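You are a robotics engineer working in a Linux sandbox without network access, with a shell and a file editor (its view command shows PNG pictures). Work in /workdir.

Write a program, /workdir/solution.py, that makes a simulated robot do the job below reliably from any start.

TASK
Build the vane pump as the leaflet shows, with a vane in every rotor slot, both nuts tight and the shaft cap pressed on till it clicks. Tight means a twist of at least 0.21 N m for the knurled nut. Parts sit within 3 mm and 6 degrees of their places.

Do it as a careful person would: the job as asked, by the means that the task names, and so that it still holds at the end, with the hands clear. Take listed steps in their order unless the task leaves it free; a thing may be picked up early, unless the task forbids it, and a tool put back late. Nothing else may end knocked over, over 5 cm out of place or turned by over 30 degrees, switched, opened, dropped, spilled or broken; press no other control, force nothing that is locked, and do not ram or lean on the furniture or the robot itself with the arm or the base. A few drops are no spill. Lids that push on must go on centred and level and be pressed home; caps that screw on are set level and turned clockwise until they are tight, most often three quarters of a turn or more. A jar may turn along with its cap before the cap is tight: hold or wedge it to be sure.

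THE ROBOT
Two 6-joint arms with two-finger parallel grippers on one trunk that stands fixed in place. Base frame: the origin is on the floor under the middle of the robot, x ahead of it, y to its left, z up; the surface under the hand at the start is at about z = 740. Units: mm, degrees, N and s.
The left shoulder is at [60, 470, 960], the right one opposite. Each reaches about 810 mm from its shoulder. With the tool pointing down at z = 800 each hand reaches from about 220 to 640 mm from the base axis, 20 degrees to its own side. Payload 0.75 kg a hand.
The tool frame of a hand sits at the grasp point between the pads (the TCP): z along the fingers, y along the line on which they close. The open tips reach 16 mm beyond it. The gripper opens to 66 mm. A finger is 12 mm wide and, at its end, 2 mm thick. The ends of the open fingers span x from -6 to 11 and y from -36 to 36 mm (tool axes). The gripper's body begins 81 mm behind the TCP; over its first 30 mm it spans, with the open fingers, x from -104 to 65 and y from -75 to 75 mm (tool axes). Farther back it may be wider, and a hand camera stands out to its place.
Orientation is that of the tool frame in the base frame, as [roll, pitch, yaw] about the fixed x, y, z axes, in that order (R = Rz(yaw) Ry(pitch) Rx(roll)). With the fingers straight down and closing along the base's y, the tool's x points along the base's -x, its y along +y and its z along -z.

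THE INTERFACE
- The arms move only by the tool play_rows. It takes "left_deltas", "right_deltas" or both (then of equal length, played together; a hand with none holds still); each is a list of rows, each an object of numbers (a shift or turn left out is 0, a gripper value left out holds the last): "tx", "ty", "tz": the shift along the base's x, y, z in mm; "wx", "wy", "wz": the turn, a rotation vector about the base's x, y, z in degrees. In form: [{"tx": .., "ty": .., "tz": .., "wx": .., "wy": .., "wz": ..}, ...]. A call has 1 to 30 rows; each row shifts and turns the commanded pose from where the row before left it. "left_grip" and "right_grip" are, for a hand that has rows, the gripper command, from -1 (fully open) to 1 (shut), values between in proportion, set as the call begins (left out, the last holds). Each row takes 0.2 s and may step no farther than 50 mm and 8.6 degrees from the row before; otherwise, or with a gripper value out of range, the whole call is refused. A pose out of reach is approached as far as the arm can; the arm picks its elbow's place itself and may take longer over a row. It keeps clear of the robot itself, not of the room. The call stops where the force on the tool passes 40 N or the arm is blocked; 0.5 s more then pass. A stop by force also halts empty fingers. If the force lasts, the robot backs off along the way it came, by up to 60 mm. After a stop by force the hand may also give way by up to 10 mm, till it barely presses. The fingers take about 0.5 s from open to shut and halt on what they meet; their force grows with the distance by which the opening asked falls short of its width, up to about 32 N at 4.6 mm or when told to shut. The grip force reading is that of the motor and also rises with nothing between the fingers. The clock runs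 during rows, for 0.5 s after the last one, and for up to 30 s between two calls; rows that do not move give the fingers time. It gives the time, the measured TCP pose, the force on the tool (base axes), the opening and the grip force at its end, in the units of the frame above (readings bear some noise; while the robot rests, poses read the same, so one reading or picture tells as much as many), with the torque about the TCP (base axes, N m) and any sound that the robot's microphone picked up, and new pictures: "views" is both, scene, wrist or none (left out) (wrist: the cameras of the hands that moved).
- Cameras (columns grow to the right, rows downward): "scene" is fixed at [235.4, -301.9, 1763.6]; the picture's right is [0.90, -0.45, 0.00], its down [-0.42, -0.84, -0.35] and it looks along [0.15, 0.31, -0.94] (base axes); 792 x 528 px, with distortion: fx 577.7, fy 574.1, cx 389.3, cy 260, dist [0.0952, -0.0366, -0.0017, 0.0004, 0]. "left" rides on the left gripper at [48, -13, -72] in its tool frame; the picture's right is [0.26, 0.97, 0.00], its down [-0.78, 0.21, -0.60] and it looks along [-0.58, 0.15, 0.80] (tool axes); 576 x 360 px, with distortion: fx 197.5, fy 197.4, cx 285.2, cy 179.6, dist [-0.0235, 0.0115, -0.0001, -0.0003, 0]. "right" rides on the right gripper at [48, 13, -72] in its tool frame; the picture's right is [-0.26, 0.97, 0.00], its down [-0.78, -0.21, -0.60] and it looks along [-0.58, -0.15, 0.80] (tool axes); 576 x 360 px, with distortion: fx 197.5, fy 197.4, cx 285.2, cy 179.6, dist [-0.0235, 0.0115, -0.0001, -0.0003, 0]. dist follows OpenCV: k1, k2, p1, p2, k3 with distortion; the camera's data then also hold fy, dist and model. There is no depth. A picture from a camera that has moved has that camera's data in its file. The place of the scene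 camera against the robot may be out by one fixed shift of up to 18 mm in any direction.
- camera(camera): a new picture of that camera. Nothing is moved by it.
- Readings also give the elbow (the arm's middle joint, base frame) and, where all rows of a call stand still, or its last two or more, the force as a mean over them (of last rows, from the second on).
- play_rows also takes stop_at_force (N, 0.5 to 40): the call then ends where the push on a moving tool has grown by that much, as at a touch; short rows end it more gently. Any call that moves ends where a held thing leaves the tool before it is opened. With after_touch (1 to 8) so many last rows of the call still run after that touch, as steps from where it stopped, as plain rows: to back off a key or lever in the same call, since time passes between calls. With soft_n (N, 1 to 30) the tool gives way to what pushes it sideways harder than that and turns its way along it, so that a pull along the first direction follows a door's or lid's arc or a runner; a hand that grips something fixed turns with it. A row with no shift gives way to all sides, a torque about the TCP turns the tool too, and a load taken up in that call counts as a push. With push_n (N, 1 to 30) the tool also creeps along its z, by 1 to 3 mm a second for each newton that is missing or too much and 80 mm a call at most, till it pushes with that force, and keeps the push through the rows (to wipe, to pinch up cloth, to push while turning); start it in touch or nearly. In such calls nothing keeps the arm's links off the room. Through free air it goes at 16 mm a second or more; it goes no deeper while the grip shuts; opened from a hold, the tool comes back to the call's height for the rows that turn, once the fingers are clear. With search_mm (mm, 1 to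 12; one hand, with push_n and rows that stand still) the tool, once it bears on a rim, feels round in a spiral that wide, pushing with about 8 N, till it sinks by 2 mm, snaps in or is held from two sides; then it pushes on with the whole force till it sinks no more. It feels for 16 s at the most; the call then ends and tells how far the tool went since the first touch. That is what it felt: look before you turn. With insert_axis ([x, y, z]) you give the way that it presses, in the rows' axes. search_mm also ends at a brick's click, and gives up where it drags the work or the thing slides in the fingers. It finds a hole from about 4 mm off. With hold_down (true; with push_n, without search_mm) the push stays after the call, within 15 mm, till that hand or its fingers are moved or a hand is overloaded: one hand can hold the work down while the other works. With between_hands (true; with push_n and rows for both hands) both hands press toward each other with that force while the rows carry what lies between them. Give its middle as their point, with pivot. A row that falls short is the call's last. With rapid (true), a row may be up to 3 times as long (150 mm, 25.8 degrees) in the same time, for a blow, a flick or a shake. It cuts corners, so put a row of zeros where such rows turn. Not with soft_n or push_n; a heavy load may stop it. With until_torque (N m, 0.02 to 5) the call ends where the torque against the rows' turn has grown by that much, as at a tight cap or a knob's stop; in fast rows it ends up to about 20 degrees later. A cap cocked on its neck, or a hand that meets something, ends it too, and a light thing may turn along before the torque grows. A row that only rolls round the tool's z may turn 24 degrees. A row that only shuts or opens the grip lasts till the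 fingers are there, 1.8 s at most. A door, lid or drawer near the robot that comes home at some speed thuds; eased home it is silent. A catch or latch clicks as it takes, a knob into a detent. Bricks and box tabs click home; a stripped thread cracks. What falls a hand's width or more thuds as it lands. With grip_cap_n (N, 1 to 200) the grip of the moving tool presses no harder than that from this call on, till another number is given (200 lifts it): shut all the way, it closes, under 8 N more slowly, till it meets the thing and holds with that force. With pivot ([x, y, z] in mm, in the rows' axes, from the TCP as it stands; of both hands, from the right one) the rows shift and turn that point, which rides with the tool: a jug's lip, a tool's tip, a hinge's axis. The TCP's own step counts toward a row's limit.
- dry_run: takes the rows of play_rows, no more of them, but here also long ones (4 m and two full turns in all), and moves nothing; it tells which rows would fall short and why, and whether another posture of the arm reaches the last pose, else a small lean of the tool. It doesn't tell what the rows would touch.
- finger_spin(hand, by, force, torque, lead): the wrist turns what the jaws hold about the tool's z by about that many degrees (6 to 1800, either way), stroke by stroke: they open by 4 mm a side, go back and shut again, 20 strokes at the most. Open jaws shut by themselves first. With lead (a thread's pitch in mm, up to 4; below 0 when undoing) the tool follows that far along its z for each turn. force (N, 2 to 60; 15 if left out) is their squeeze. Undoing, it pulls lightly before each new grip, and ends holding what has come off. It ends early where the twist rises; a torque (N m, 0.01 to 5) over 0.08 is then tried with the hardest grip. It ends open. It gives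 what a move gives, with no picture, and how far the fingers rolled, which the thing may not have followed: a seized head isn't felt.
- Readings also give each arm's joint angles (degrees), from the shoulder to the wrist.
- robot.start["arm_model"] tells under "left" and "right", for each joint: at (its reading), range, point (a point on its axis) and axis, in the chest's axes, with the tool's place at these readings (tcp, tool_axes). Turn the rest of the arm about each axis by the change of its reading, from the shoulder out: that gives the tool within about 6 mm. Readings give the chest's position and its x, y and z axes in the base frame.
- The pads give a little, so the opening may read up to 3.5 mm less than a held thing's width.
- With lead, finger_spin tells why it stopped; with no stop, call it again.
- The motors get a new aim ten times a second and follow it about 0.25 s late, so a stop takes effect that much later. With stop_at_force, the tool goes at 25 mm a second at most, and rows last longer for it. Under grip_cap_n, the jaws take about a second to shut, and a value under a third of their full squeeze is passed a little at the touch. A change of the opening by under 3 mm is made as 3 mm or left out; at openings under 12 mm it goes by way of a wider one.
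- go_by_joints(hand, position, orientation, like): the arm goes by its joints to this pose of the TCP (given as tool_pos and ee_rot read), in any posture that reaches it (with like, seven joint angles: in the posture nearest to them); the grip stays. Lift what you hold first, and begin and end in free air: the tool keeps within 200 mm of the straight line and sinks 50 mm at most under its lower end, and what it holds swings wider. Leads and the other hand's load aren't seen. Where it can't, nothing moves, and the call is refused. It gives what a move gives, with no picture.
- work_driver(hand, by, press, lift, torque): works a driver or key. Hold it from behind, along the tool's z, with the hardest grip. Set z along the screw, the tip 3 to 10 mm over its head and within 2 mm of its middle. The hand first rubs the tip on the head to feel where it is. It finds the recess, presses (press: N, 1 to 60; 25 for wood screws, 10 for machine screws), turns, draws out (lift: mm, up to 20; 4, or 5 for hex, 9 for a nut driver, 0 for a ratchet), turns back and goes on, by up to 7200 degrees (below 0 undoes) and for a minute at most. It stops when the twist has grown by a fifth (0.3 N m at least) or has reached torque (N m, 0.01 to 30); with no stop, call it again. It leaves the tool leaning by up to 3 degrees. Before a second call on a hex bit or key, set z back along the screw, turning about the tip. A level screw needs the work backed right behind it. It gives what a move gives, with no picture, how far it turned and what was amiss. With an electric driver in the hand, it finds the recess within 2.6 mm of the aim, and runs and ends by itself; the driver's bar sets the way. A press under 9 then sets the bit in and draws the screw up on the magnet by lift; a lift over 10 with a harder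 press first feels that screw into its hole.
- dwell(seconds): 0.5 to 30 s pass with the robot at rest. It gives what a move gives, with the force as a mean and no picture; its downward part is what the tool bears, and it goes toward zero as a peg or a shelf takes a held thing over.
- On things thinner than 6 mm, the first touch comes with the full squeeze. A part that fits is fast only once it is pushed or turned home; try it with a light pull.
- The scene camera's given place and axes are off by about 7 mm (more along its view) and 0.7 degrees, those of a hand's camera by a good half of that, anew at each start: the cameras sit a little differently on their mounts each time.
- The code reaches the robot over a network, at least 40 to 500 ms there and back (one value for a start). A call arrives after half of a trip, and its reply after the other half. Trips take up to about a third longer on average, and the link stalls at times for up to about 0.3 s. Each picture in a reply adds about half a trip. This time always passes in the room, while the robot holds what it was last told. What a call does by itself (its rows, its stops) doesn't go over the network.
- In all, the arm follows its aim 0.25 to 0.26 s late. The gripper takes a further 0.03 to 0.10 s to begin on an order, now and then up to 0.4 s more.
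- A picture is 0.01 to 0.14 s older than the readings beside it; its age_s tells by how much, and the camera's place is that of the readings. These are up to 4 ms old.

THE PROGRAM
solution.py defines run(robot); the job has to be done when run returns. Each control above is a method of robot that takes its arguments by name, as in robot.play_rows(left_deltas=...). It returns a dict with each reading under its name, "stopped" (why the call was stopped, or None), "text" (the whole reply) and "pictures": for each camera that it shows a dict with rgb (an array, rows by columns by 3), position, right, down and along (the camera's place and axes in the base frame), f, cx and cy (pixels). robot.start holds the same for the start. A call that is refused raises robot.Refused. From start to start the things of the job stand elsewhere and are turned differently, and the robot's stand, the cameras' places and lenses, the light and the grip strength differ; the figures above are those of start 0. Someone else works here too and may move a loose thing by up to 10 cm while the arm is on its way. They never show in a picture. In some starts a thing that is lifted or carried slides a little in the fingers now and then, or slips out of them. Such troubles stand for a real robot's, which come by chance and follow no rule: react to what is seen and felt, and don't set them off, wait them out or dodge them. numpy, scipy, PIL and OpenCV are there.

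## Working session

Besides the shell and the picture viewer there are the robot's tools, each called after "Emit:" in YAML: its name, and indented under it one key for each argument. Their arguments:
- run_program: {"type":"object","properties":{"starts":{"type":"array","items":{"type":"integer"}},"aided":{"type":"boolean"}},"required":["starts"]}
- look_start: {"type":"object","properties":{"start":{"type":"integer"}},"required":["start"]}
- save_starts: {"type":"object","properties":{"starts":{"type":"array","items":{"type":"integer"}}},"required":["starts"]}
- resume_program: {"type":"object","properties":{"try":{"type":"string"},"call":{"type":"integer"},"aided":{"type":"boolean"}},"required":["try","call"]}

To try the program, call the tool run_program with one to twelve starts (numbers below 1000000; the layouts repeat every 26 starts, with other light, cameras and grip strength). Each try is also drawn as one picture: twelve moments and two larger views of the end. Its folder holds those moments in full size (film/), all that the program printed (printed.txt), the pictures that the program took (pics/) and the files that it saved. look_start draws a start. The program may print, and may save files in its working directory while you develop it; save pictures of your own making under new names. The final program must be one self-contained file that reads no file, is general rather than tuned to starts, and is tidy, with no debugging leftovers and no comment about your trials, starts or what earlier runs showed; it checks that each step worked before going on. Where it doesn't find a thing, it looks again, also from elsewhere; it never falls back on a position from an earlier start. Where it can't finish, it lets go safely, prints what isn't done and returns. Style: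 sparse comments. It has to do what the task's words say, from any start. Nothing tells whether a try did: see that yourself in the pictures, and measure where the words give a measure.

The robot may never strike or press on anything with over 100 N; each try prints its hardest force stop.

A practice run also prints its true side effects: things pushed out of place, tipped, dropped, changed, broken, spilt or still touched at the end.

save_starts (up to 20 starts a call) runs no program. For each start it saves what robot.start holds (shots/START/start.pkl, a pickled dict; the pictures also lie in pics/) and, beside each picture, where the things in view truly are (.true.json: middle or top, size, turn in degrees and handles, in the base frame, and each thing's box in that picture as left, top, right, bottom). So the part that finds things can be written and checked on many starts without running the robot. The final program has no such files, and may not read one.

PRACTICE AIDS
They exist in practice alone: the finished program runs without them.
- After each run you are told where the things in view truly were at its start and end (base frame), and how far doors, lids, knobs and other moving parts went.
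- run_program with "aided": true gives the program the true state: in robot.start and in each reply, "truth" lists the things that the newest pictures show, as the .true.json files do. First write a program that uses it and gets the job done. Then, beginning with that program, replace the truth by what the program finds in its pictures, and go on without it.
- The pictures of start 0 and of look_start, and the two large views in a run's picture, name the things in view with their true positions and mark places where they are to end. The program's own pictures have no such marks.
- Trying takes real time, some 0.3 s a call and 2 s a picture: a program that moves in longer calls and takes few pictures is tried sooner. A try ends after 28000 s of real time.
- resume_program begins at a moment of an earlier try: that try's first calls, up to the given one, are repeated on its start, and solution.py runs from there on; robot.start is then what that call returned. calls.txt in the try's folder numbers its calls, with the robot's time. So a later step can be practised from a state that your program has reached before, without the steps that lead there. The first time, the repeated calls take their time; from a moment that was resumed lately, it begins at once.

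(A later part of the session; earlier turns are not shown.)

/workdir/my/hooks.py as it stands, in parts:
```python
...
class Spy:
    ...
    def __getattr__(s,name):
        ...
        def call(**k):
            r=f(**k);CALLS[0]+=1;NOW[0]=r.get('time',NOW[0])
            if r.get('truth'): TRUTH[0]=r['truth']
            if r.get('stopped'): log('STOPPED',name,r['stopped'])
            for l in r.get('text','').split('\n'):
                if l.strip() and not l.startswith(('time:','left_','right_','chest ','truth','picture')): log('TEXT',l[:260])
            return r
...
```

```bash
cd /workdir; grep -v "look\| mv " runs/032_start117/log.txt | cut -c1-250 | tail -32
```

```text
 137.5 778 read 798.3 true 798.1 [1 -0.6 21 0.2 0.6 0.2]
 139.6 TEXT right joints allow a turn about the tool's z of: [180.0, 0.0]
 140.5 TEXT right joints allow a turn about the tool's z of: [330.0, -20.0]
 142.2 TEXT right joints allow a turn about the tool's z of: [310.0, -40.0]
 142.2 772 read 793.1 true 792.9 [1.7 -0.5 21.2 0 0.6 0.4]
 144.0 TEXT right hand out of reach, approached as far as the arm can: row 6 (row 6: joint 6 at its end (1 is at the shoulder); short by 9.0 mm and 0.0 degrees)
 144.0 TEXT right joints allow a turn about the tool's z of: [180.0, 0.0]
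 145.1 TEXT right joints allow a turn about the tool's z of: [320.0, -20.0]
 146.7 TEXT right joints allow a turn about the tool's z of: [300.0, -50.0]
 146.7 766 read 794.3 true 794.1 [1.7 -0.6 29.3 0 0.7 0.3]
 148.8 TEXT right joints allow a turn about the tool's z of: [180.0, 0.0]
 149.8 TEXT right joints allow a turn about the tool's z of: [320.0, -20.0]
 151.5 TEXT right joints allow a turn about the tool's z of: [300.0, -50.0]
 151.5 760 read 790.0 true 789.9 [2.1 -0.7 30.8 0.3 1 0.4]
 153.4 TEXT right hand out of reach, approached as far as the arm can: row 6 (row 6: joint 6 at its end (1 is at the shoulder); short by 9.0 mm and 0.0 degrees)
 153.4 TEXT right joints allow a turn about the tool's z of: [180.0, 0.0]
 154.4 TEXT right joints allow a turn about the tool's z of: [310.0, -30.0]
 156.1 TEXT right joints allow a turn about the tool's z of: [290.0, -60.0]
 156.1 754 read 792.5 true 792.3 [2.7 -1.9 38.1 0.4 1.2 0.1]
 160.3 TEXT right joints allow a turn about the tool's z of: [170.0, -170.0]
 160.3 Traceback (most recent call last):
  File "solution.py", line 2373, in run
    c.go_home(arm)
    ~~~~~~~~~^^^^^
  File "solution.py", line 1485, in go_home
    return self.go(arm, home_pose(arm.name))
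           ~~~~~~~^^^^^^^^^^^^^^^^^^^^^^^^^^
  File "solution.py", line 1481, in go
    raise Trouble(f'the {arm.name} hand was held up on its way')
<run_path>.Trouble: the right hand was held up on its way

 160.3 === checkpoint end call 90 cpu 4
```

```bash
cd /workdir; grep -v "look\| mv \|allow a turn" runs/032_start117/log.txt | cut -c1-150 | head -26; sed -i "s/'truth','picture'))/'truth','picture')) and 'allow a turn' not in l/" my/hooks.py
```

```text
   3.0  grip l 66.0 -> 66.0 [-0.7 0 -0.7]
   5.7  grip l 22 -> 21.8 [-0.1 0.2 -0.1]
   8.6  grip l 66.0 -> 66.0 [0.2 -0.1 -0.1]
  12.2  grip r 66.0 -> 66.0 [-0.3 0 -0.2]
  14.9  grip r 22 -> 21.8 [0.2 0.2 -0.1]
  17.5  grip r 66.0 -> 66.0 [-0.8 0 0]
  26.2 TEXT taken
  50.4 right ref [-0.2 -0.3 -0.3 0.1 0.3 -0.2] [-0.5 -0.4 -0.2 0.1 0.3 -0.1]
  54.9 785 read 784.7 true 784.7 [-1.3 -0.7 0 0.1 0.2 -0.1]
  59.6 778 read 777.7 true 777.7 [-0.4 -0.5 -0.1 0.1 0.2 -0.3]
  64.2 772 read 770.8 true 770.8 [-0.5 -0.5 -0.2 0.1 0.2 -0.1]
  69.0 766 read 764.7 true 764.8 [-0.7 -0.5 -0.3 0.1 0.2 -0.1]
  73.8 760 read 759.9 true 760.0 [-0.7 -0.4 0.1 0.1 0.2 -0.1]
  78.6 754 read 757.5 true 757.6 [-0.3 -0.4 0.5 0.1 0.3 -0.1]
  87.5 left ref [0.5 2.3 -1.2 0.7 0.2 0.2] [0.6 1.8 -1.2 0.7 0.2 0.2]
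  92.1 785 read 783.5 true 780.9 [0.3 1.3 -2 0.5 0.3 0.1]
  96.7 778 read 775.5 true 773.1 [0 2.1 -1.3 0.5 0.3 0.3]
 101.3 772 read 769.8 true 767.6 [-0.1 1.8 -1.9 0.5 0.3 0.2]
 106.1 766 read 763.6 true 761.4 [-0.4 1.3 -2.6 0.6 0.3 0.3]
 110.9 760 read 758.2 true 756.1 [-0.2 0.8 -1.5 0.5 0.3 0.3]
 116.0 754 read 757.9 true 755.8 [-0.5 1.3 -0.9 0.6 0.3 0.2]
 128.7 right ref [0.7 -0.8 -0.2 -0.2 0 0.3] [1.2 -0.7 0.4 -0.2 0 0.3]
 130.6 TEXT right hand out of reach, approached as far as the arm can: row 5 (row 5: joint 6 at its end (1 is at the shoulder); short by 5.0 mm and 0.
 133.2 785 read 800.1 true 799.9 [0.6 -0.6 16.7 -0.2 0.5 0]
 135.0 TEXT right hand out of reach, approached as far as the arm can: row 6 (row 6: joint 6 at its end (1 is at the shoulder); short by 6.0 mm and 0.
 137.5 778 read 798.3 true 798.1 [1 -0.6 21 0.2 0.6 0.2]
```

```bash
cd /workdir; wc -l src/*.py; cat src/a_geom.py src/b_shape.py src/c_parts.py
```

```text
   119 src/a_geom.py
   126 src/b_shape.py
   173 src/c_parts.py
   179 src/d_view.py
    79 src/e_kin.py
   332 src/f_world.py
   202 src/g_arm.py
   191 src/h_plan.py
   234 src/i_cell.py
   371 src/j_hands.py
   258 src/k_build.py
  2264 total
"""Builds the vane pump: one hand carries and fits each part while the other watches it."""
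import collections
import dataclasses
import functools
import itertools

import cv2
import numpy as np
from scipy.optimize import linear_sum_assignment
from scipy.spatial import ConvexHull
from scipy.spatial.distance import cdist
from scipy.spatial.transform import Rotation

# ---------------------------------------------------------------- geometry (mm, degrees)

TABLE = 740.0
UP = np.array([0.0, 0.0, 1.0])
DEG = np.pi / 180
norm = np.linalg.norm


def rx(a):
    c, s = np.cos(a * DEG), np.sin(a * DEG)
    return np.array([[1, 0, 0], [0, c, -s], [0, s, c]])


def ry(a):
    c, s = np.cos(a * DEG), np.sin(a * DEG)
    return np.array([[c, 0, s], [0, 1, 0], [-s, 0, c]])


def rz(a):
    c, s = np.cos(a * DEG), np.sin(a * DEG)
    return np.array([[c, -s, 0], [s, c, 0], [0, 0, 1]])


def frame(p=(0, 0, 0), R=None):
    M = np.eye(4)
    M[:3, 3] = p
    if R is not None:
        M[:3, :3] = R
    return M


def flat(x=0.0, y=0.0, z=0.0, yaw=0.0):
    return frame((x, y, z), rz(yaw))


def inv(M):
    return frame(-M[:3, :3].T @ M[:3, 3], M[:3, :3].T)


def xf(M, P):
    return np.asarray(P, float) @ M[:3, :3].T + M[:3, 3]


def turn(w):
    return cv2.Rodrigues(np.asarray(w, float) * DEG)[0]


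def delta(A, B):
    """Shift and turn, in the outer axes, that take pose A to pose B."""
    w = cv2.Rodrigues(B[:3, :3] @ A[:3, :3].T)[0][:, 0] / DEG
    return np.concatenate([B[:3, 3] - A[:3, 3], w])


def moved(A, d):
    return frame(A[:3, 3] + d[:3], turn(d[3:]) @ A[:3, :3])


def nudge(d):
    return frame(d[:3], turn(d[3:]))


def local_delta(A, B):
    return delta(np.eye(4), inv(A) @ B)


def shifted(A, d):
    return frame(A[:3, 3] + d, A[:3, :3])


def raised(A, h):
    return shifted(A, UP * h)


def skew(v):
    return np.array([[0, -v[2], v[1]], [v[2], 0, -v[0]], [-v[1], v[0], 0]])


def adjoint(M):
    """Takes a small shift and turn in M's axes to the outer axes."""
    out = np.zeros((6, 6))
    out[:3, :3] = out[3:, 3:] = M[:3, :3]
    out[:3, 3:] = skew(M[:3, 3]) @ M[:3, :3] * DEG
    return out


def wrap(a, period=360):
    return (a + period / 2) % period - period / 2


def heading(v):
    return np.arctan2(v[1], v[0]) / DEG


def yaw_of(M):
    return heading(M[:3, 0])


def tilt_of(M):
    return np.arccos(np.clip(M[2, 2], -1, 1)) / DEG


def tool(p, azimuth, tilt):
    """Tool pose whose fingers point down and, by tilt, toward azimuth."""
    return frame(p, rz(azimuth) @ ry(-tilt) @ np.diag([-1.0, 1.0, -1.0]))


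# ---------------------------------------------------------------- shapes

SPACING = 2.0
FAN = np.arange(16) * np.pi / 8
FACES = np.vstack([np.c_[np.cos(FAN), np.sin(FAN), 0 * FAN], UP, -UP])


class Solid:
    """A convex body, A p <= b; inset is how far inside it its own edge samples may lie."""

    def __init__(self, A, b, centre, radius, inset=0.0):
        self.A, self.b, self.centre, self.radius, self.inset = A, b, np.asarray(centre, float), radius, inset

    def at(self, M, grow=0.0):
        A = self.A @ M[:3, :3].T
        return Solid(A, self.b + A @ M[:3, 3] + grow, xf(M, self.centre), self.radius + 2 * grow, self.inset)

    def distance(self, P):
        return (P @ self.A.T - self.b).max(-1)

    def hides(self, eye, P):
        rate = (P - eye) @ self.A.T
        t = (self.b - self.inset - 0.45 - self.A @ eye) / np.where(np.abs(rate) < 1e-9, 1e-9, rate)
        return np.where(rate < 0, t, 0).max(1).clip(0) < np.where(rate >= 0, t, 1).min(1).clip(None, 1)


def hidden(solids, eye, P):
    """Which of the points P lie behind any of the solids, seen from eye."""
    out = np.zeros(len(P), bool)
    if len(P) and solids:
        ray, c = P - eye, np.array([s.centre for s in solids]) - eye
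        along, length = c @ ray.T, (ray * ray).sum(1)
        t = np.clip(along / length, 0, 1)
        near = (c * c).sum(1)[:, None] - 2 * t * along + t * t * length < np.array([[s.radius ** 2] for s in solids])
        for k in np.flatnonzero(near.any(1)):
            i = np.flatnonzero(near[k] & ~out)
            out[i] = solids[k].hides(eye, P[i])
    return out


class Shape:
    """A thing as edge samples (to fit it), solids and skin points (for sight lines and clearance)."""

    def __init__(self):
        self.P, self.D, self.skin = np.zeros((0, 3)), np.zeros((0, 3)), np.zeros((0, 3))
        self.solids, self.drums = [], []

    def line(self, a, b):
        a, b = np.asarray(a, float), np.asarray(b, float)
        n = int(norm(b - a) / SPACING + 0.5)
        if n:
            self.P = np.vstack([self.P, a + np.outer((np.arange(n) + 0.5) / n, b - a)])
            self.D = np.vstack([self.D, np.tile((b - a) / norm(b - a), (n, 1))])
        return self

    def path(self, points):
            self.line(a, b)
        return self

    def arc(self, at, r, z, a0=0, a1=360, r2=None):
        r2 = r2 or r
        n = max(int((a1 - a0) * DEG * r / SPACING + 0.5), int((a1 - a0) / 30), 1)
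        a = (a0 + (np.arange(n) + 0.5) / n * (a1 - a0)) * DEG
        D = np.c_[-r * np.sin(a), r2 * np.cos(a), 0 * a]
        self.P = np.vstack([self.P, np.c_[at[0] + r * np.cos(a), at[1] + r2 * np.sin(a), 0 * a + z]])
        self.D = np.vstack([self.D, D / norm(D, axis=1)[:, None]])
        return self

    def loop(self, hx, hy, r, z, at=(0, 0)):
        x, y = at
        for k, (sx, sy) in enumerate(((1, 1), (-1, 1), (-1, -1), (1, -1))):
            if r > 1:
                self.arc((x + sx * (hx - r), y + sy * (hy - r)), r, z, 90 * k, 90 * k + 90)
        for s in (1, -1):
            self.line((x - hx + r, y + s * hy, z), (x + hx - r, y + s * hy, z))
            self.line((x + s * hx, y - hy + r, z), (x + s * hx, y + hy - r, z))
        return self

    def block(self, hx, hy, r, z0, z1, at=(0, 0), edges='tbs', bevel=0.0):
        """Upright block with round corners; edges names what shows of it: top, bottom, sides."""
        for name, z in (('t', z1 - bevel), ('b', z0 + bevel)):
            if name in edges:
                self.loop(hx - bevel, hy - bevel, max(r - bevel, 0), z, at)
        centre, hz = np.array([*at, (z0 + z1) / 2]), (z1 - z0) / 2
        A = FACES if r > 1 else FACES[[0, 4, 8, 12, 16, 17]]
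        self.solids.append(Solid(A, np.abs(A) @ (hx - r, hy - r, hz - r) + r + A @ centre, centre,
                                 norm([hx, hy, hz]), bevel))
        if 's' in edges:
            self.drums.append((centre, hx, hy, hz - bevel, r))
        rim = Shape().loop(hx, hy, r, 0, at).P[::2]
        levels = np.linspace(z1, z0, int(2 * hz / (6 if hx < 8 else 25)) + 2)
        self.skin = np.vstack([self.skin] + [rim + UP * z for z in levels])
        return self

    def rod(self, r, z0, z1, at=(0, 0), edges='tbs', bevel=0.0):
        return self.block(r, r, r, z0, z1, at, edges, bevel)

    def hull(self, points):
        points = np.array(points, float)
        planes = np.unique(ConvexHull(points).equations.round(3), axis=0)
        centre = (points.min(0) + points.max(0)) / 2
        self.solids.append(Solid(planes[:, :3], -planes[:, 3], centre, norm(points - centre, axis=1).max()))
        self.skin = np.vstack([self.skin, points])
        return self

    def outline(self, eye):
        """Edge samples, with the side outlines as they show from eye."""
        P, D = [self.P], [self.D]
        for centre, hx, hy, hz, r in self.drums:
            e = eye - centre
            n = max(int(2 * hz / SPACING), 1)
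            z = ((np.arange(n) + 0.5) / n * 2 - 1) * max(hz - 0.7, 0)
            for sx, sy in ((1, 1), (-1, 1), (-1, -1), (1, -1)):
                cx, cy = sx * (hx - r), sy * (hy - r)
                d = np.hypot(e[0] - cx, e[1] - cy)
                if d < r + 0.5:
                    continue
                for side in (1, -1):
                    a = np.arctan2(e[1] - cy, e[0] - cx) + side * np.arccos(r / d)
                    if np.cos(a) * sx >= 0 and np.sin(a) * sy >= 0:
                        P.append(centre + (cx + r * np.cos(a), cy + r * np.sin(a), 0) + np.outer(z, UP))
                        D.append(np.tile(UP, (n, 1)))
        return np.vstack(P), np.vstack(D)


# ---------------------------------------------------------------- the things of the job

STUDS = ((35, 13), (-35, -13))
DOWELS = ((-35, 13), (35, -13))
STUD_TOP = 61.0
BODY_TOP = TABLE + 62
OPEN = 66.0


class Hold:
    """A way to take a thing: across width, at x on its long axis, with the fingertips down to height.

    A spare hold only serves to move the thing to a handier place."""

    def __init__(self, width, height, azimuths=(0,), curved=False, x=0.0, tilts=(-40, 65), roll=0, price=0.0, spare=False):
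        self.width, self.height, self.azimuths, self.curved = width, height, np.array(azimuths), curved
        self.x, self.tilts, self.roll, self.price, self.spare = x, tilts, roll, price, spare
        self.wide, self.loose = min(width + (12 if x else 18), OPEN), min(width + (7 if curved or width > 20 else 4.5), OPEN)


class Kind:
    """A kind of thing. Its frame stands at the middle of its foot; spots are points of its colour.

    It looks the same turned by period (0: round)."""

    def __init__(self, name, shape, colour, spots, period, weight=0.0, *holds):
        self.name, self.shape, self.colour, self.period = name, shape, colour, period
        self.spots, self.weight, self.holds = np.array(spots, float), weight, holds
        self.low, self.high = shape.skin.min(0), shape.skin.max(0)
        self.height = self.high[2]
        self.middle = (self.low + self.high) / 2
        self.radius = norm(self.high - self.middle)
        self.slant = max(3, 100 / self.radius)


def grid(xs, ys, zs):
    return list(itertools.product(xs, ys, zs))


def plate(height, bevel, bore=None, ports=False):
    s = Shape().block(48, 29, 15.5, 0, height, bevel=bevel)
    for z in (0, height):
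        for stud, dowel in zip(STUDS, DOWELS):
            s.arc(stud, 4.4, z).arc(dowel, 3.2, z)
        if bore:
            s.arc((0, 0), bore[0], z, r2=bore[1])
        for x, y, _ in grid((-15, 15), (-8.8, 8.8), [0] * ports):
            s.arc((x, y), 2.2, z)
    return s


def body():
    s = Shape().block(48, 29, 15.5, -10.5, 0, edges='ts', bevel=0.2).block(47, 28, 15, -47, -10.5, edges='')
    s.block(87.3, 57.2, 4.5, -62, -47, edges='t').block(71, 25, 10, -47, -38, edges='').arc((0, 0), 7.1, 0)
    for stud, dowel, side in zip(STUDS, DOWELS, (1, -1)):
        s.rod(3.8, 0, STUD_TOP - 1.5, stud, 's').rod(2.75, STUD_TOP - 1.5, STUD_TOP, stud, 't').arc(dowel, 3.05, 0)
        s.block(11, 5, 0, -35, -13, (19 * side, -34), edges='')
        s.path([(19.1 * side + 9.5 * np.cos(a), -39.7, 9.5 * np.sin(a) - 24.1) for a in np.arange(0, 361, 15) * DEG])
        s.path([(x * side, -29.1, z) for x, z in ((10.8, -2.8), (27.1, -2.8), (27.1, -10.4), (10.8, -10.4), (10.8, -2.8))])
    return s


def rotor():
    s = Shape().rod(21.5, 0, 22, edges='s', bevel=0.3)
    for k in range(6):
        M = flat(yaw=60 * k)
        s.arc((0, 0), 21.2, 21.7, 60 * k + 8, 60 * k + 52).arc((0, 0), 21.2, 0.3, 60 * k + 7, 60 * k + 53)
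        s.path(xf(M, [(21, 2.5, 21.7), (9.5, 2.5, 21.7), (9.5, -2.5, 21.7), (21, -2.5, 21.7)]))
        s.path(xf(M, [(6.4, 3.6, 21.7), (6.4, -3.6, 21.7)]))
        for side in (2.3, -2.3):
            s.path(xf(M, [(21.4, side, 1), (21.4, side, 21)]))
    return s


def shaft():
    s = Shape().rod(5.1, 0, 13, edges='bs').rod(7, 13, 30, bevel=0.3).rod(6.7, 30, 52, edges='s')
    return s.rod(5.8, 52, 94, edges='ts', bevel=0.5)


def board():
    s = Shape().block(124, 98, 0, 0, 10)
    for x in (-89, -41, 41, 89):
        s.block(4, 90, 0, 10, 18, (x, 0), edges='t')
    return s


def tray():
    s = Shape().block(110, 64.3, 5.5, 0, 26, (0, -0.7), bevel=0.3)
    return s.arc((-90, 39), 4, 26).arc((-50, 39), 4, 26).arc((0, 39), 8, 26)


def leaflet():
    corners = [(x, y, z) for x, z in ((0, 0), (149, 257)) for y in (-210, 210)]
    s = Shape().path([corners[k] for k in (0, 1, 3, 2, 0)]).hull(corners + [(200, -210, 0), (200, 210, 0)])
    s.skin = np.vstack([s.skin, s.P[::4]])
    return s


def round_holds(width, height):
    return [Hold(width, height, curved=True, roll=roll, price=abs(roll) / 12, spare=bool(roll)) for roll in (0, 8, -8, 15, -15)]


def plate_spots(z):
    return grid((-40, -24, 0, 24, 40), (-22, 22), [z]) + grid((-42, -28, 28, 42), [0], [z])


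BASE = Kind('pump body', body(), 'dark', grid((-75, -40, 0, 40, 75), (-51, 49), [-47]) + grid((-80, 80), (-30, 0, 30), [-47]), 180)
TRAY = Kind('tray', tray(), 'blue', grid(range(-100, 101, 40), (-56, -20, 10, 56), [26]), 360)
BOARD = Kind('board', board(), 'wood', grid((-114, -65, -15, 15, 65, 114), (-92, -50, 0, 50, 92), [10]), 180)
LEAFLET = Kind('leaflet', leaflet(), 'paper', [(0.58 * z, y, z) for z in (8, 60, 120, 180) for y in range(-195, 196, 65)], 360)
PIN = Kind('dowel pin', Shape().rod(3, 0, 56, bevel=0.35), 'metal', grid([0], [0], range(4, 56, 6)), 0, 0.1,
           Hold(6, 45, curved=True))
SHAFT = Kind('shaft', shaft(), 'metal', grid([0], [0], range(5, 94, 7)), 60, 0.8, Hold(11.6, 70, range(0, 60, 10), True))
ROTOR = Kind('rotor', rotor(), 'metal', [rz(30 + 60 * k) @ (15, 0, 22) for k in range(6)], 60, 2.2,
             Hold(43, 10, (-10, 0, 10), True))
VANE = Kind('vane', Shape().block(5.8, 2.1, 0, 0, 22, bevel=0.25), 'brown', grid((-3, 3), [0], (4, 11, 18)), 180, 0.0,
            Hold(4.2, 14), Hold(4.2, 16, (0, 180), x=4, price=0.4), Hold(11.6, 15, (90,), price=0.3))
BRONZE = Kind('bronze plate', plate(8, 0.3, (7.5, 7.5), True), 'bronze', plate_spots(8), 180, 3.4, Hold(58, 1))
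RING = Kind('cam ring', plate(22, 0.3, (25.7, 22.6)), 'iron', grid((-42, -30, 30, 42), (-21, 0, 21), [22]), 180, 5.2,
            Hold(58, 8), Hold(24, 12, (90, -90), x=36, tilts=(-25, 35), price=1.5, spare=True))
STEEL = Kind('steel plate', plate(8, 0.3, (6.5, 6.5), True), 'grey', plate_spots(8), 180, 3.1, Hold(58, 1))
COVER = Kind('cover', plate(13, 0.6).rod(14.3, 13, 18.5, bevel=0.3).arc((0, 0), 5.9, 18.5), 'pale', plate_spots(13), 180, 2.0,
             Hold(58, 2.5), Hold(28.6, 13, range(0, 180, 20), True, tilts=(-30, 40), price=1.0, spare=True))
NUT = Kind('nut', Shape().rod(14, 10, 22, bevel=0.6).rod(8.7, 0, 10, edges='bs').arc((0, 0), 4.1, 22), 'brass',
           grid((-8, 8), (-8, 8), [17]) + [(0, 0, 12)], 0, 0.5, *round_holds(28, 11.5))
CAP = Kind('cap', Shape().rod(9, 0, 16, bevel=0.6), 'red', grid((-4, 4), (-4, 4), [10]), 0, 0.0, *round_holds(18, 5))
PLATES = (BRONZE, RING, STEEL, COVER)

TRAY_PLACES = ([(PIN, flat(x, 39, 10)) for x in (-90, -50)] + [(SHAFT, flat(0, 39, 4)), (ROTOR, flat(70, 33, 26))]
               + [(VANE, flat(x, -43, 19, 90)) for x in range(-90, 91, 36)])
BOARD_PLACES = [(BRONZE, flat(65, -52, 18)), (STEEL, flat(65, 52, 18))]

# Colours as middle and spread of log(red / green), log(blue / green) and log(green).
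COLOURS = {
    'blue': ((-0.42, 0.58, 4.4), (0.3, 0.25, 1.0)),
    'wood': ((0.3, -0.52, 4.8), (0.14, 0.25, 0.7)),
    'bronze': ((0.4, -0.8, 4.7), (0.17, 0.33, 0.8)),
    'brown': ((0.5, -0.4, 4.0), (0.24, 0.4, 0.9)),
    'brass': ((0.12, -0.9, 4.9), (0.14, 0.32, 0.8)),
    'red': ((1.1, -0.1, 4.1), (0.42, 0.25, 0.9)),
    'dark': ((0.0, 0.02, 3.5), (0.16, 0.16, 0.6)),
    'iron': ((-0.02, 0.02, 3.9), (0.16, 0.16, 0.7)),
    'grey': ((0.0, 0.02, 4.7), (0.12, 0.15, 0.55)),
    'pale': ((0.0, -0.03, 5.2), (0.1, 0.14, 0.45)),
    'paper': ((0.02, -0.08, 5.3), (0.1, 0.13, 0.4)),
    'metal': ((-0.05, -0.03, 4.8), (0.16, 0.16, 0.8)),
}

# ---------------------------------------------------------------- the hand, in its tool frame

PINCH = np.array([3.1, 0.0, 12.0])
CAMERA = {'right': frame((48.3, 12.8, -72.3), Rotation.from_matrix(
    [[-0.2561, -0.7757, -0.5768], [0.9667, -0.2056, -0.1527], [0, -0.5967, 0.8025]]).as_matrix())}
CAMERA['left'] = np.diag([1, -1, 1, 1]) @ CAMERA['right'] @ np.diag([-1, 1, 1, 1])


@functools.lru_cache(None)
def hand_shape(opening):
    s = Shape()
    for side in (1, -1):
        def finger(points):
            return (np.array(points, float) + (0, opening / 2, 0)) * (1, side, 1)
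        s.path(finger([(8.6, 3.3, 14.0), (17.7, 23.4, -32.0)])).path(finger([(-2.6, 0.2, 13.9), (-25.7, 6.7, -50.2)]))
        s.path(finger([(7.2, -0.05, 16.3), (-0.8, -0.05, 16.3)]))
        waist = grid((19.4, -22.3), (5.7, 27.2), [-40.5])
        tip = grid((8.1, -1.8), (0, 2.1), [16.3])
        s.hull(finger(np.vstack(np.linspace(tip, waist, 17))))
        s.hull(finger(waist + [(x, y, z) for x, z in ((29, -44), (36, -56), (35, -72), (20, -84), (-32, -65), (-28, -84))
                               for y in (6, 32)]))
    s.hull(grid((-34, 27), (-77, 77), (-79, -130))).hull(grid((30, 68), (-25, 25), (-70, -102)))
    return s.hull(grid((-109, -30), (-30, 30), (-80, -160))).hull(grid((-40, 40), (-40, 40), (-130, -230)))
```

```bash
cd /workdir; cat src/e_kin.py src/g_arm.py
```

```text
# ---------------------------------------------------------------- the arms' kinematics

SIDES = {'left': 1, 'right': -1}
LOWEST = np.array([-120, -70, 25, -170, 12, -170.0])
HIGHEST = np.array([120, 68.5, 170, 170, 122, 170.0])
CRANK, BONE, WRIST = 59.55, 300.0, 199.8
FLANGE = ry(90)
HEAVY, STALL = 940.0, 980.0


def shoulder(hand):
    return np.array([60, 470.0 * SIDES[hand], 960])


def chain(hand, q):
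    """The tool's pose, and each joint's axis and a point on it."""
    s = -SIDES[hand]
    R1 = rz(s * q[0]) @ ry(q[1])
    R3 = R1 @ ry(q[2] - 90)
    R4 = R3 @ rx(s * q[3])
    R6 = R4 @ ry(q[4]) @ rx(s * q[5])
    top = shoulder(hand)
    elbow = top + R1 @ (CRANK, 0, BONE)
    wrist = elbow + R3[:, 0] * BONE
    axes = np.array([s * UP, R1[:, 1], R1[:, 1], s * R3[:, 0], R4[:, 1], s * R6[:, 0]])
    return frame(wrist + R6[:, 0] * WRIST, R6 @ FLANGE), axes, np.array([top, top, elbow, wrist, wrist, wrist])


def forward(hand, q):
    return chain(hand, q)[0]


def jacobian(hand, q, point):
    """Shift of a point that rides with the tool, and the tool's turn, per degree of each joint."""
    _, axes, points = chain(hand, q)
    return np.vstack([np.cross(axes, point - points).T * DEG, axes.T])


def inverse(hand, M):
    """Joint angles for one tool pose or a stack of them, with the wrist bent down; NaN out of reach."""
    s = -SIDES[hand]
    w = M[..., :3, 3] - M[..., :3, 2] * WRIST - shoulder(hand)
    d, upper, crank = norm(w, axis=-1), np.hypot(CRANK, BONE), np.arctan2(CRANK, BONE)
    with np.errstate(invalid='ignore'):
        q2 = np.pi + crank - np.arccos((upper ** 2 + BONE ** 2 - d * d) / (2 * BONE * upper))
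        q1 = (np.arctan2(np.hypot(w[..., 0], w[..., 1]), w[..., 2]) - crank
              - np.arccos((upper ** 2 + d * d - BONE ** 2) / (2 * upper * d)))
    q0, pitch = np.arctan2(w[..., 1], w[..., 0]), q1 + q2 - np.pi / 2
    x = np.stack([np.cos(q0) * np.cos(pitch), np.sin(q0) * np.cos(pitch), -np.sin(pitch)], -1)
    y = np.stack([-np.sin(q0), np.cos(q0), 0 * q0], -1)
    W = np.stack([x, y, np.cross(x, y)], -2) @ M[..., :3, :3] @ FLANGE.T
    return np.stack([s * q0, q1, q2, s * np.arctan2(W[..., 1, 0], -W[..., 2, 0]), np.arccos(np.clip(W[..., 0, 0], -1, 1)),
                     s * np.arctan2(W[..., 0, 1], W[..., 0, 2])], -1) / DEG


def burden(hand, M, weight):
    """The moment on the shoulder, as a lever, at tool poses M. Past HEAVY it lifts only slowly, past STALL not at all."""
    along = M[..., :2, 2]
    wrist = M[..., :2, 3] - WRIST * along - shoulder(hand)[:2]
    r = norm(wrist, axis=-1)
    return r + (0.28 + 0.105 * weight) * (r + WRIST * (along * wrist).sum(-1) / r)


def by_elbow(hand, M, lean):
    """Joint angles with the shoulder at lean that give the tool pose M but for a shift outward."""
    w = M[:3, 3] - M[:3, 2] * WRIST - shoulder(hand)
    x, _, z = ry(lean) @ (CRANK, 0, BONE)
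    r = x + np.sqrt(max(BONE ** 2 - (w[2] - z) ** 2, 0))
    return inverse(hand, shifted(M, np.r_[w[:2], 0] * (r / norm(w[:2]) - 1)))


def strain(q):
    """0 for an easy posture, rising toward the joints' ends, full stretch and a straight wrist; inf beyond."""
    with np.errstate(invalid='ignore'):
        room = np.minimum(q - LOWEST, HIGHEST - q)
        cost = (np.maximum(1 - room / (10, 8, 25, 25, 18, 15), 0) ** 2).sum(-1)
        return np.where((room >= 0).all(-1), cost, np.inf)


# ---------------------------------------------------------------- moving a soft arm

ROW_KEYS = ('tx', 'ty', 'tz', 'wx', 'wy', 'wz')
JOINT_PACE = np.array([3.6, 3.6, 4.5, 7.5, 6.5, 7.5])
GIVE = np.array([0.0, 0.22, 0.25, 2.0, 1.0, 0.0])


class Trouble(Exception):
    """A step did not work out."""


class Lost(Trouble):
    """A thing cannot be found."""


class Arm:
    """Aims each joint beyond its goal by its droop and its friction band, both learnt as it moves."""

    def __init__(self, cell, name):
        self.cell, self.name, self.hand = cell, name, cell.world.hands[name]
        self.command = self.aim = None
        self.load, self.hold, self.weight, self.asked, self.phase = None, None, 0.0, OPEN, 0.0
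        self.lag = np.array([[0, -1.1, -0.43, 0, 0, 0], [0.08, 0.92, 0.45, 0.2, 0.2, 0.2], [0, 3.6, 0, 0, 0, 0]]).T
        self.lag_cov = np.array([np.diag(d) ** 2 for d in [(0.03, 0.03, 0), (0.3, 0.12, 1), (0.2, 0.1, 0)] + [(0.06, 0.06, 0)] * 3])

    def pose(self):
        return self.hand.pose()

    def take(self, reply):
        R = Rotation.from_euler('xyz', reply[self.name + '_ee_rot'], degrees=True).as_matrix()
        self.reading = frame(reply[self.name + '_tool_pos'], R)
        q = inverse(self.name, self.reading)
        if np.isnan(q).any():
            q = np.array(reply[self.name + '_joint angles'], float)[[0, 1, 3, 4, 5, 6]]
        self.hand.read(q, reply[self.name + '_opening'])

    def jump(self, goal):
        """Goes to a pose by the robot's own planner, which also makes the commanded pose known."""
        q = inverse(self.name, goal)
        euler = Rotation.from_matrix(goal[:3, :3]).as_euler('xyz', degrees=True)
        reply = self.cell.take(self.cell.robot.go_by_joints(
            hand=self.name, position=goal[:3, 3].tolist(), orientation=euler.tolist(), like=np.insert(q, 2, 0).tolist()))
        self.command, self.aim = (self.reading, self.hand.q) if reply['stopped'] else (goal, q)

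    def stretch(self, q):
        return jacobian(self.name, q, xf(forward(self.name, q), (0, 0, -150)))[2, 1] / DEG / 1000 + 0.49

    def droop(self, q, push=0.0):
        """Aim minus angle at which the joints rest while the tool presses down with push."""
        levers = jacobian(self.name, q, xf(forward(self.name, q), PINCH))[2] / DEG / 1000
        return self.lag[:, 0] + self.lag[:, 2] * self.stretch(q) + GIVE * levers * (0.6 * self.weight - push)

    def burden(self, q):
        return burden(self.name, forward(self.name, q), self.weight)

    def paced(self, path):
        """The path with more steps where the shoulder bears much."""
        out, at = [], self.hand.joints()
        for q in path:
            n = int((self.burden(q) > HEAVY) * max((at[1] - q[1]) / 0.2, (q[1] - at[1]) / 0.7)) + 1
            out += [at + (q - at) * (k + 1) / n for k in range(n)]
            at = q
        return np.array(out)

    def play(self, aims, **options):
        rows, at = [], self.command
        for aim in aims:
            goal = forward(self.name, aim)
            d = delta(at, goal)
            n = int(max(norm(d[:3]) / 49, norm(d[3:]) / 8.5)) + 1
            rows += [dict(zip(ROW_KEYS, (d / n).tolist()))] * n
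            at = goal
        for i in range(0, len(rows), 30):
            reply = self.cell.take(self.cell.robot.play_rows(**{self.name + '_deltas': rows[i:i + 30]}, **options))
            if reply['stopped']:
                self.jump(forward(self.name, self.hand.q + self.droop(self.hand.q)))
                return reply
        self.command, self.aim = at, aims[-1]
        return reply

    def follow(self, path, free=True, push=0.0, wait=0, **options):
        """Moves through true joint angles after wait rows; a move that meets nothing (free) teaches the lag."""
        start, band = self.hand.q, self.lag[:, 1]
        rest = start + self.droop(start, push)
        at, aim, way, run, aims = start, np.clip(self.aim, rest - band, rest + band), np.zeros(6), np.zeros(6), []
        for q in self.paced(path) - self.hand.error():
            moves = np.abs(q - at) > 0.03
            run = np.where(moves, np.abs(q - at) + run * (np.sign(q - at) == way), run)
            way = np.where(moves, np.sign(q - at), way)
            if not aims and np.abs(rest + way * band - aim)[moves].max(initial=0) > 0.3:
                aims.append(np.where(moves, rest + 0.8 * way * band, aim))
            aim, at = np.where(moves, q + self.droop(q, push) + way * band, aim), np.where(moves, q, at)
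            aims.append(aim)
        reply = self.play([np.clip(self.aim, rest - band, rest + band)] * wait + aims, **options)
        miss = at - self.hand.q
        self.lag_cov[1:3, 0, 0] += 0.0004 + (0.002 * norm((at - start)[:3])) ** 2
        way[1] *= way[1] > 0 or self.burden(at) < HEAVY
        if free and not reply['stopped'] and np.abs(miss).max() < 1.3:
            for j in np.flatnonzero((run * way ** 2 > 0.8) | ((self.hand.q - start) * way > 0.25)):
                H, P = np.array([1, way[j], self.stretch(at)]), self.lag_cov[j]
                gain = P @ H / (H @ P @ H + (0.12, 0.13, 0.22, 0.22, 0.22, 0.25)[j] ** 2)
                self.lag[j] += gain * miss[j]
                P -= np.outer(gain, H @ P)
            self.lag[:, 1] = self.lag[:, 1].clip(0, (0.5, 1.8, 0.9, 0.6, 0.6, 0.6))
        return reply

    def straight(self, goal, step=20.0):
        """Joint angles along the straight way to goal, or None where the arm can't follow it."""
        start = self.pose()
        d = delta(start, goal)
        n = int(max(norm(d[:3]) / step, norm(d[3:]) / 5)) + 1
        poses = np.array([moved(start, d * k / n) for k in range(n + 1)])
        path = inverse(self.name, poses)
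        for k in np.flatnonzero(burden(self.name, poses[1:], self.weight) > STALL):
            if path[k + 1, 1] < path[k, 1]:
                path[k + 1] = by_elbow(self.name, poses[k + 1], path[k, 1])
        with np.errstate(invalid='ignore'):
            fine = (path[1:] > LOWEST - (0, 0, 9, 3, 4, 3)).all() and (path[1:] < HIGHEST + 2).all()
        return path[1:] if fine and np.abs(np.diff(path, axis=0)).max() < 40 else None

    def line(self, goal, step=20.0, free=True, **options):
        path = self.straight(goal, step)
        if path is None:
            raise Trouble(f'the {self.name} hand cannot reach where it has to go')
        return self.follow(path, free, **options)

    def trim(self, goal, point=PINCH, across=0.6, height=1.5, tries=3, free=True):
        """Brings a point of the tool to where goal has it, with the lighter joints as far as they will do."""
        for _ in range(tries):
            pose, q = self.pose(), self.hand.joints()
            d = np.r_[xf(goal, point) - xf(pose, point), delta(pose, goal)[3:]]
            if norm(d[:2]) < across and abs(d[2]) < height and norm(d[3:]) < 1.5:
                return
            J = jacobian(self.name, q, xf(pose, point))
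            weights = np.array([8, 8, 4 * across / height, 1, 1, 1])
            stalled = self.burden(q) > STALL and inverse(self.name, goal)[1] < q[1]
            for joints in ([3, 4, 5], [2, 3, 4, 5], [0, 2, 3, 4, 5]):
                dq = np.zeros(6)
                A = J[:, joints] * weights[:, None]
                dq[joints] = np.linalg.solve(A.T @ A + np.eye(len(joints)) * 0.3, A.T @ (d * weights))
                left = d - J @ dq
                if (norm(left[:2]) < 0.5 * across and abs(left[2]) < 0.8 * height and norm(left[3:]) < 1.3
                        or stalled and 0 in joints):
                    self.follow([q + dq], free)
                    break
            else:
                self.line(goal, 6, free)

    def sway(self, start, goal, point, radius, twist=0.0, pace=0.7, push=0.0):
        """Creeps from start to goal while the light joints take a point of the tool round in small circles."""
        d = delta(start, goal)
        n = int(np.clip(norm(d[:3]) / pace, 5, 20))
        path = inverse(self.name, np.array([moved(start, d * min(k / n, 1)) for k in range(1, n + 2)]))
        if np.isnan(path).any():
            raise Trouble(f'the {self.name} hand cannot reach where it has to go')
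        light, weights = [0, 3, 4, 5], np.array([1, 1, 0.1, 0.5, 0.5, 1.5])
        J = jacobian(self.name, path[0], xf(start, point))[:, light] * weights[:, None]
        self.phase += 2.4
        for k, a in enumerate(self.phase + 1.25 * np.arange(n)):
            want = np.array([radius * np.cos(a), radius * np.sin(a), 0, 0, 0, twist * np.sin(0.6 * a)]) * weights
            path[k, light] += np.linalg.solve(J.T @ J + 0.05 * np.eye(4), J.T @ want)
        return self.follow(path, False, push)

    def relax(self):
        """Sets each aim where its joint neither pushes nor pulls."""
        return self.play([self.hand.q + self.droop(self.hand.q)])

    def fingers(self, opening):
        """The option that sends the fingers to an opening as a move begins."""
        self.asked = opening
        return {self.name + '_grip': float(np.clip(1 - opening / 33, -1, 1))}

    def grip(self, opening, rows=3):
        self.play([self.aim] * rows, **self.fingers(opening))
        return self.hand.opening

    def spans(self, width):
        return -3.8 < self.hand.opening - width < 2.5

    def take_up(self, thing, hold):
        """Notes that the shut fingers have squared the thing up and carry it."""
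        M = inv(self.pose()) @ thing.pose()
        y = M[1, :3]
        if hold.curved:
            face = np.r_[y[:2] / norm(y[:2]), 0]
        else:
            face = np.eye(3)[np.argmax(np.abs(y))] * np.sign(y[np.argmax(np.abs(y))])
        M = frame(PINCH, turn(np.cross(M[:3, :3] @ face, (0, 1, 0)) / DEG)) @ frame(-PINCH) @ M
        M[1, 3] -= xf(M, (hold.x * np.sign(xf(inv(M), PINCH)[0]), 0, hold.height + 4))[1]
        thing.put(self.hand, M, pinch_doubt(M, 1.0, 2.5))
        self.load, self.hold, self.weight = thing, hold, thing.kind.weight
        self.lag_cov[1:3, 0, 0] += (0.06 * self.weight) ** 2

    def drop(self):
        self.lag_cov[1:3, 0, 0] += (0.06 * self.weight) ** 2
        self.load, self.weight = None, 0.0


def pinch_doubt(M, slide, pivot):
    """Covariance of a thing, at M in the tool, that may slide and pivot between the pads."""
    A = adjoint(inv(M) @ frame(PINCH))
    return A @ np.diag([slide, 0.3 * slide, slide, 0.35 * pivot, pivot, 0.35 * pivot]) ** 2 @ A.T
```

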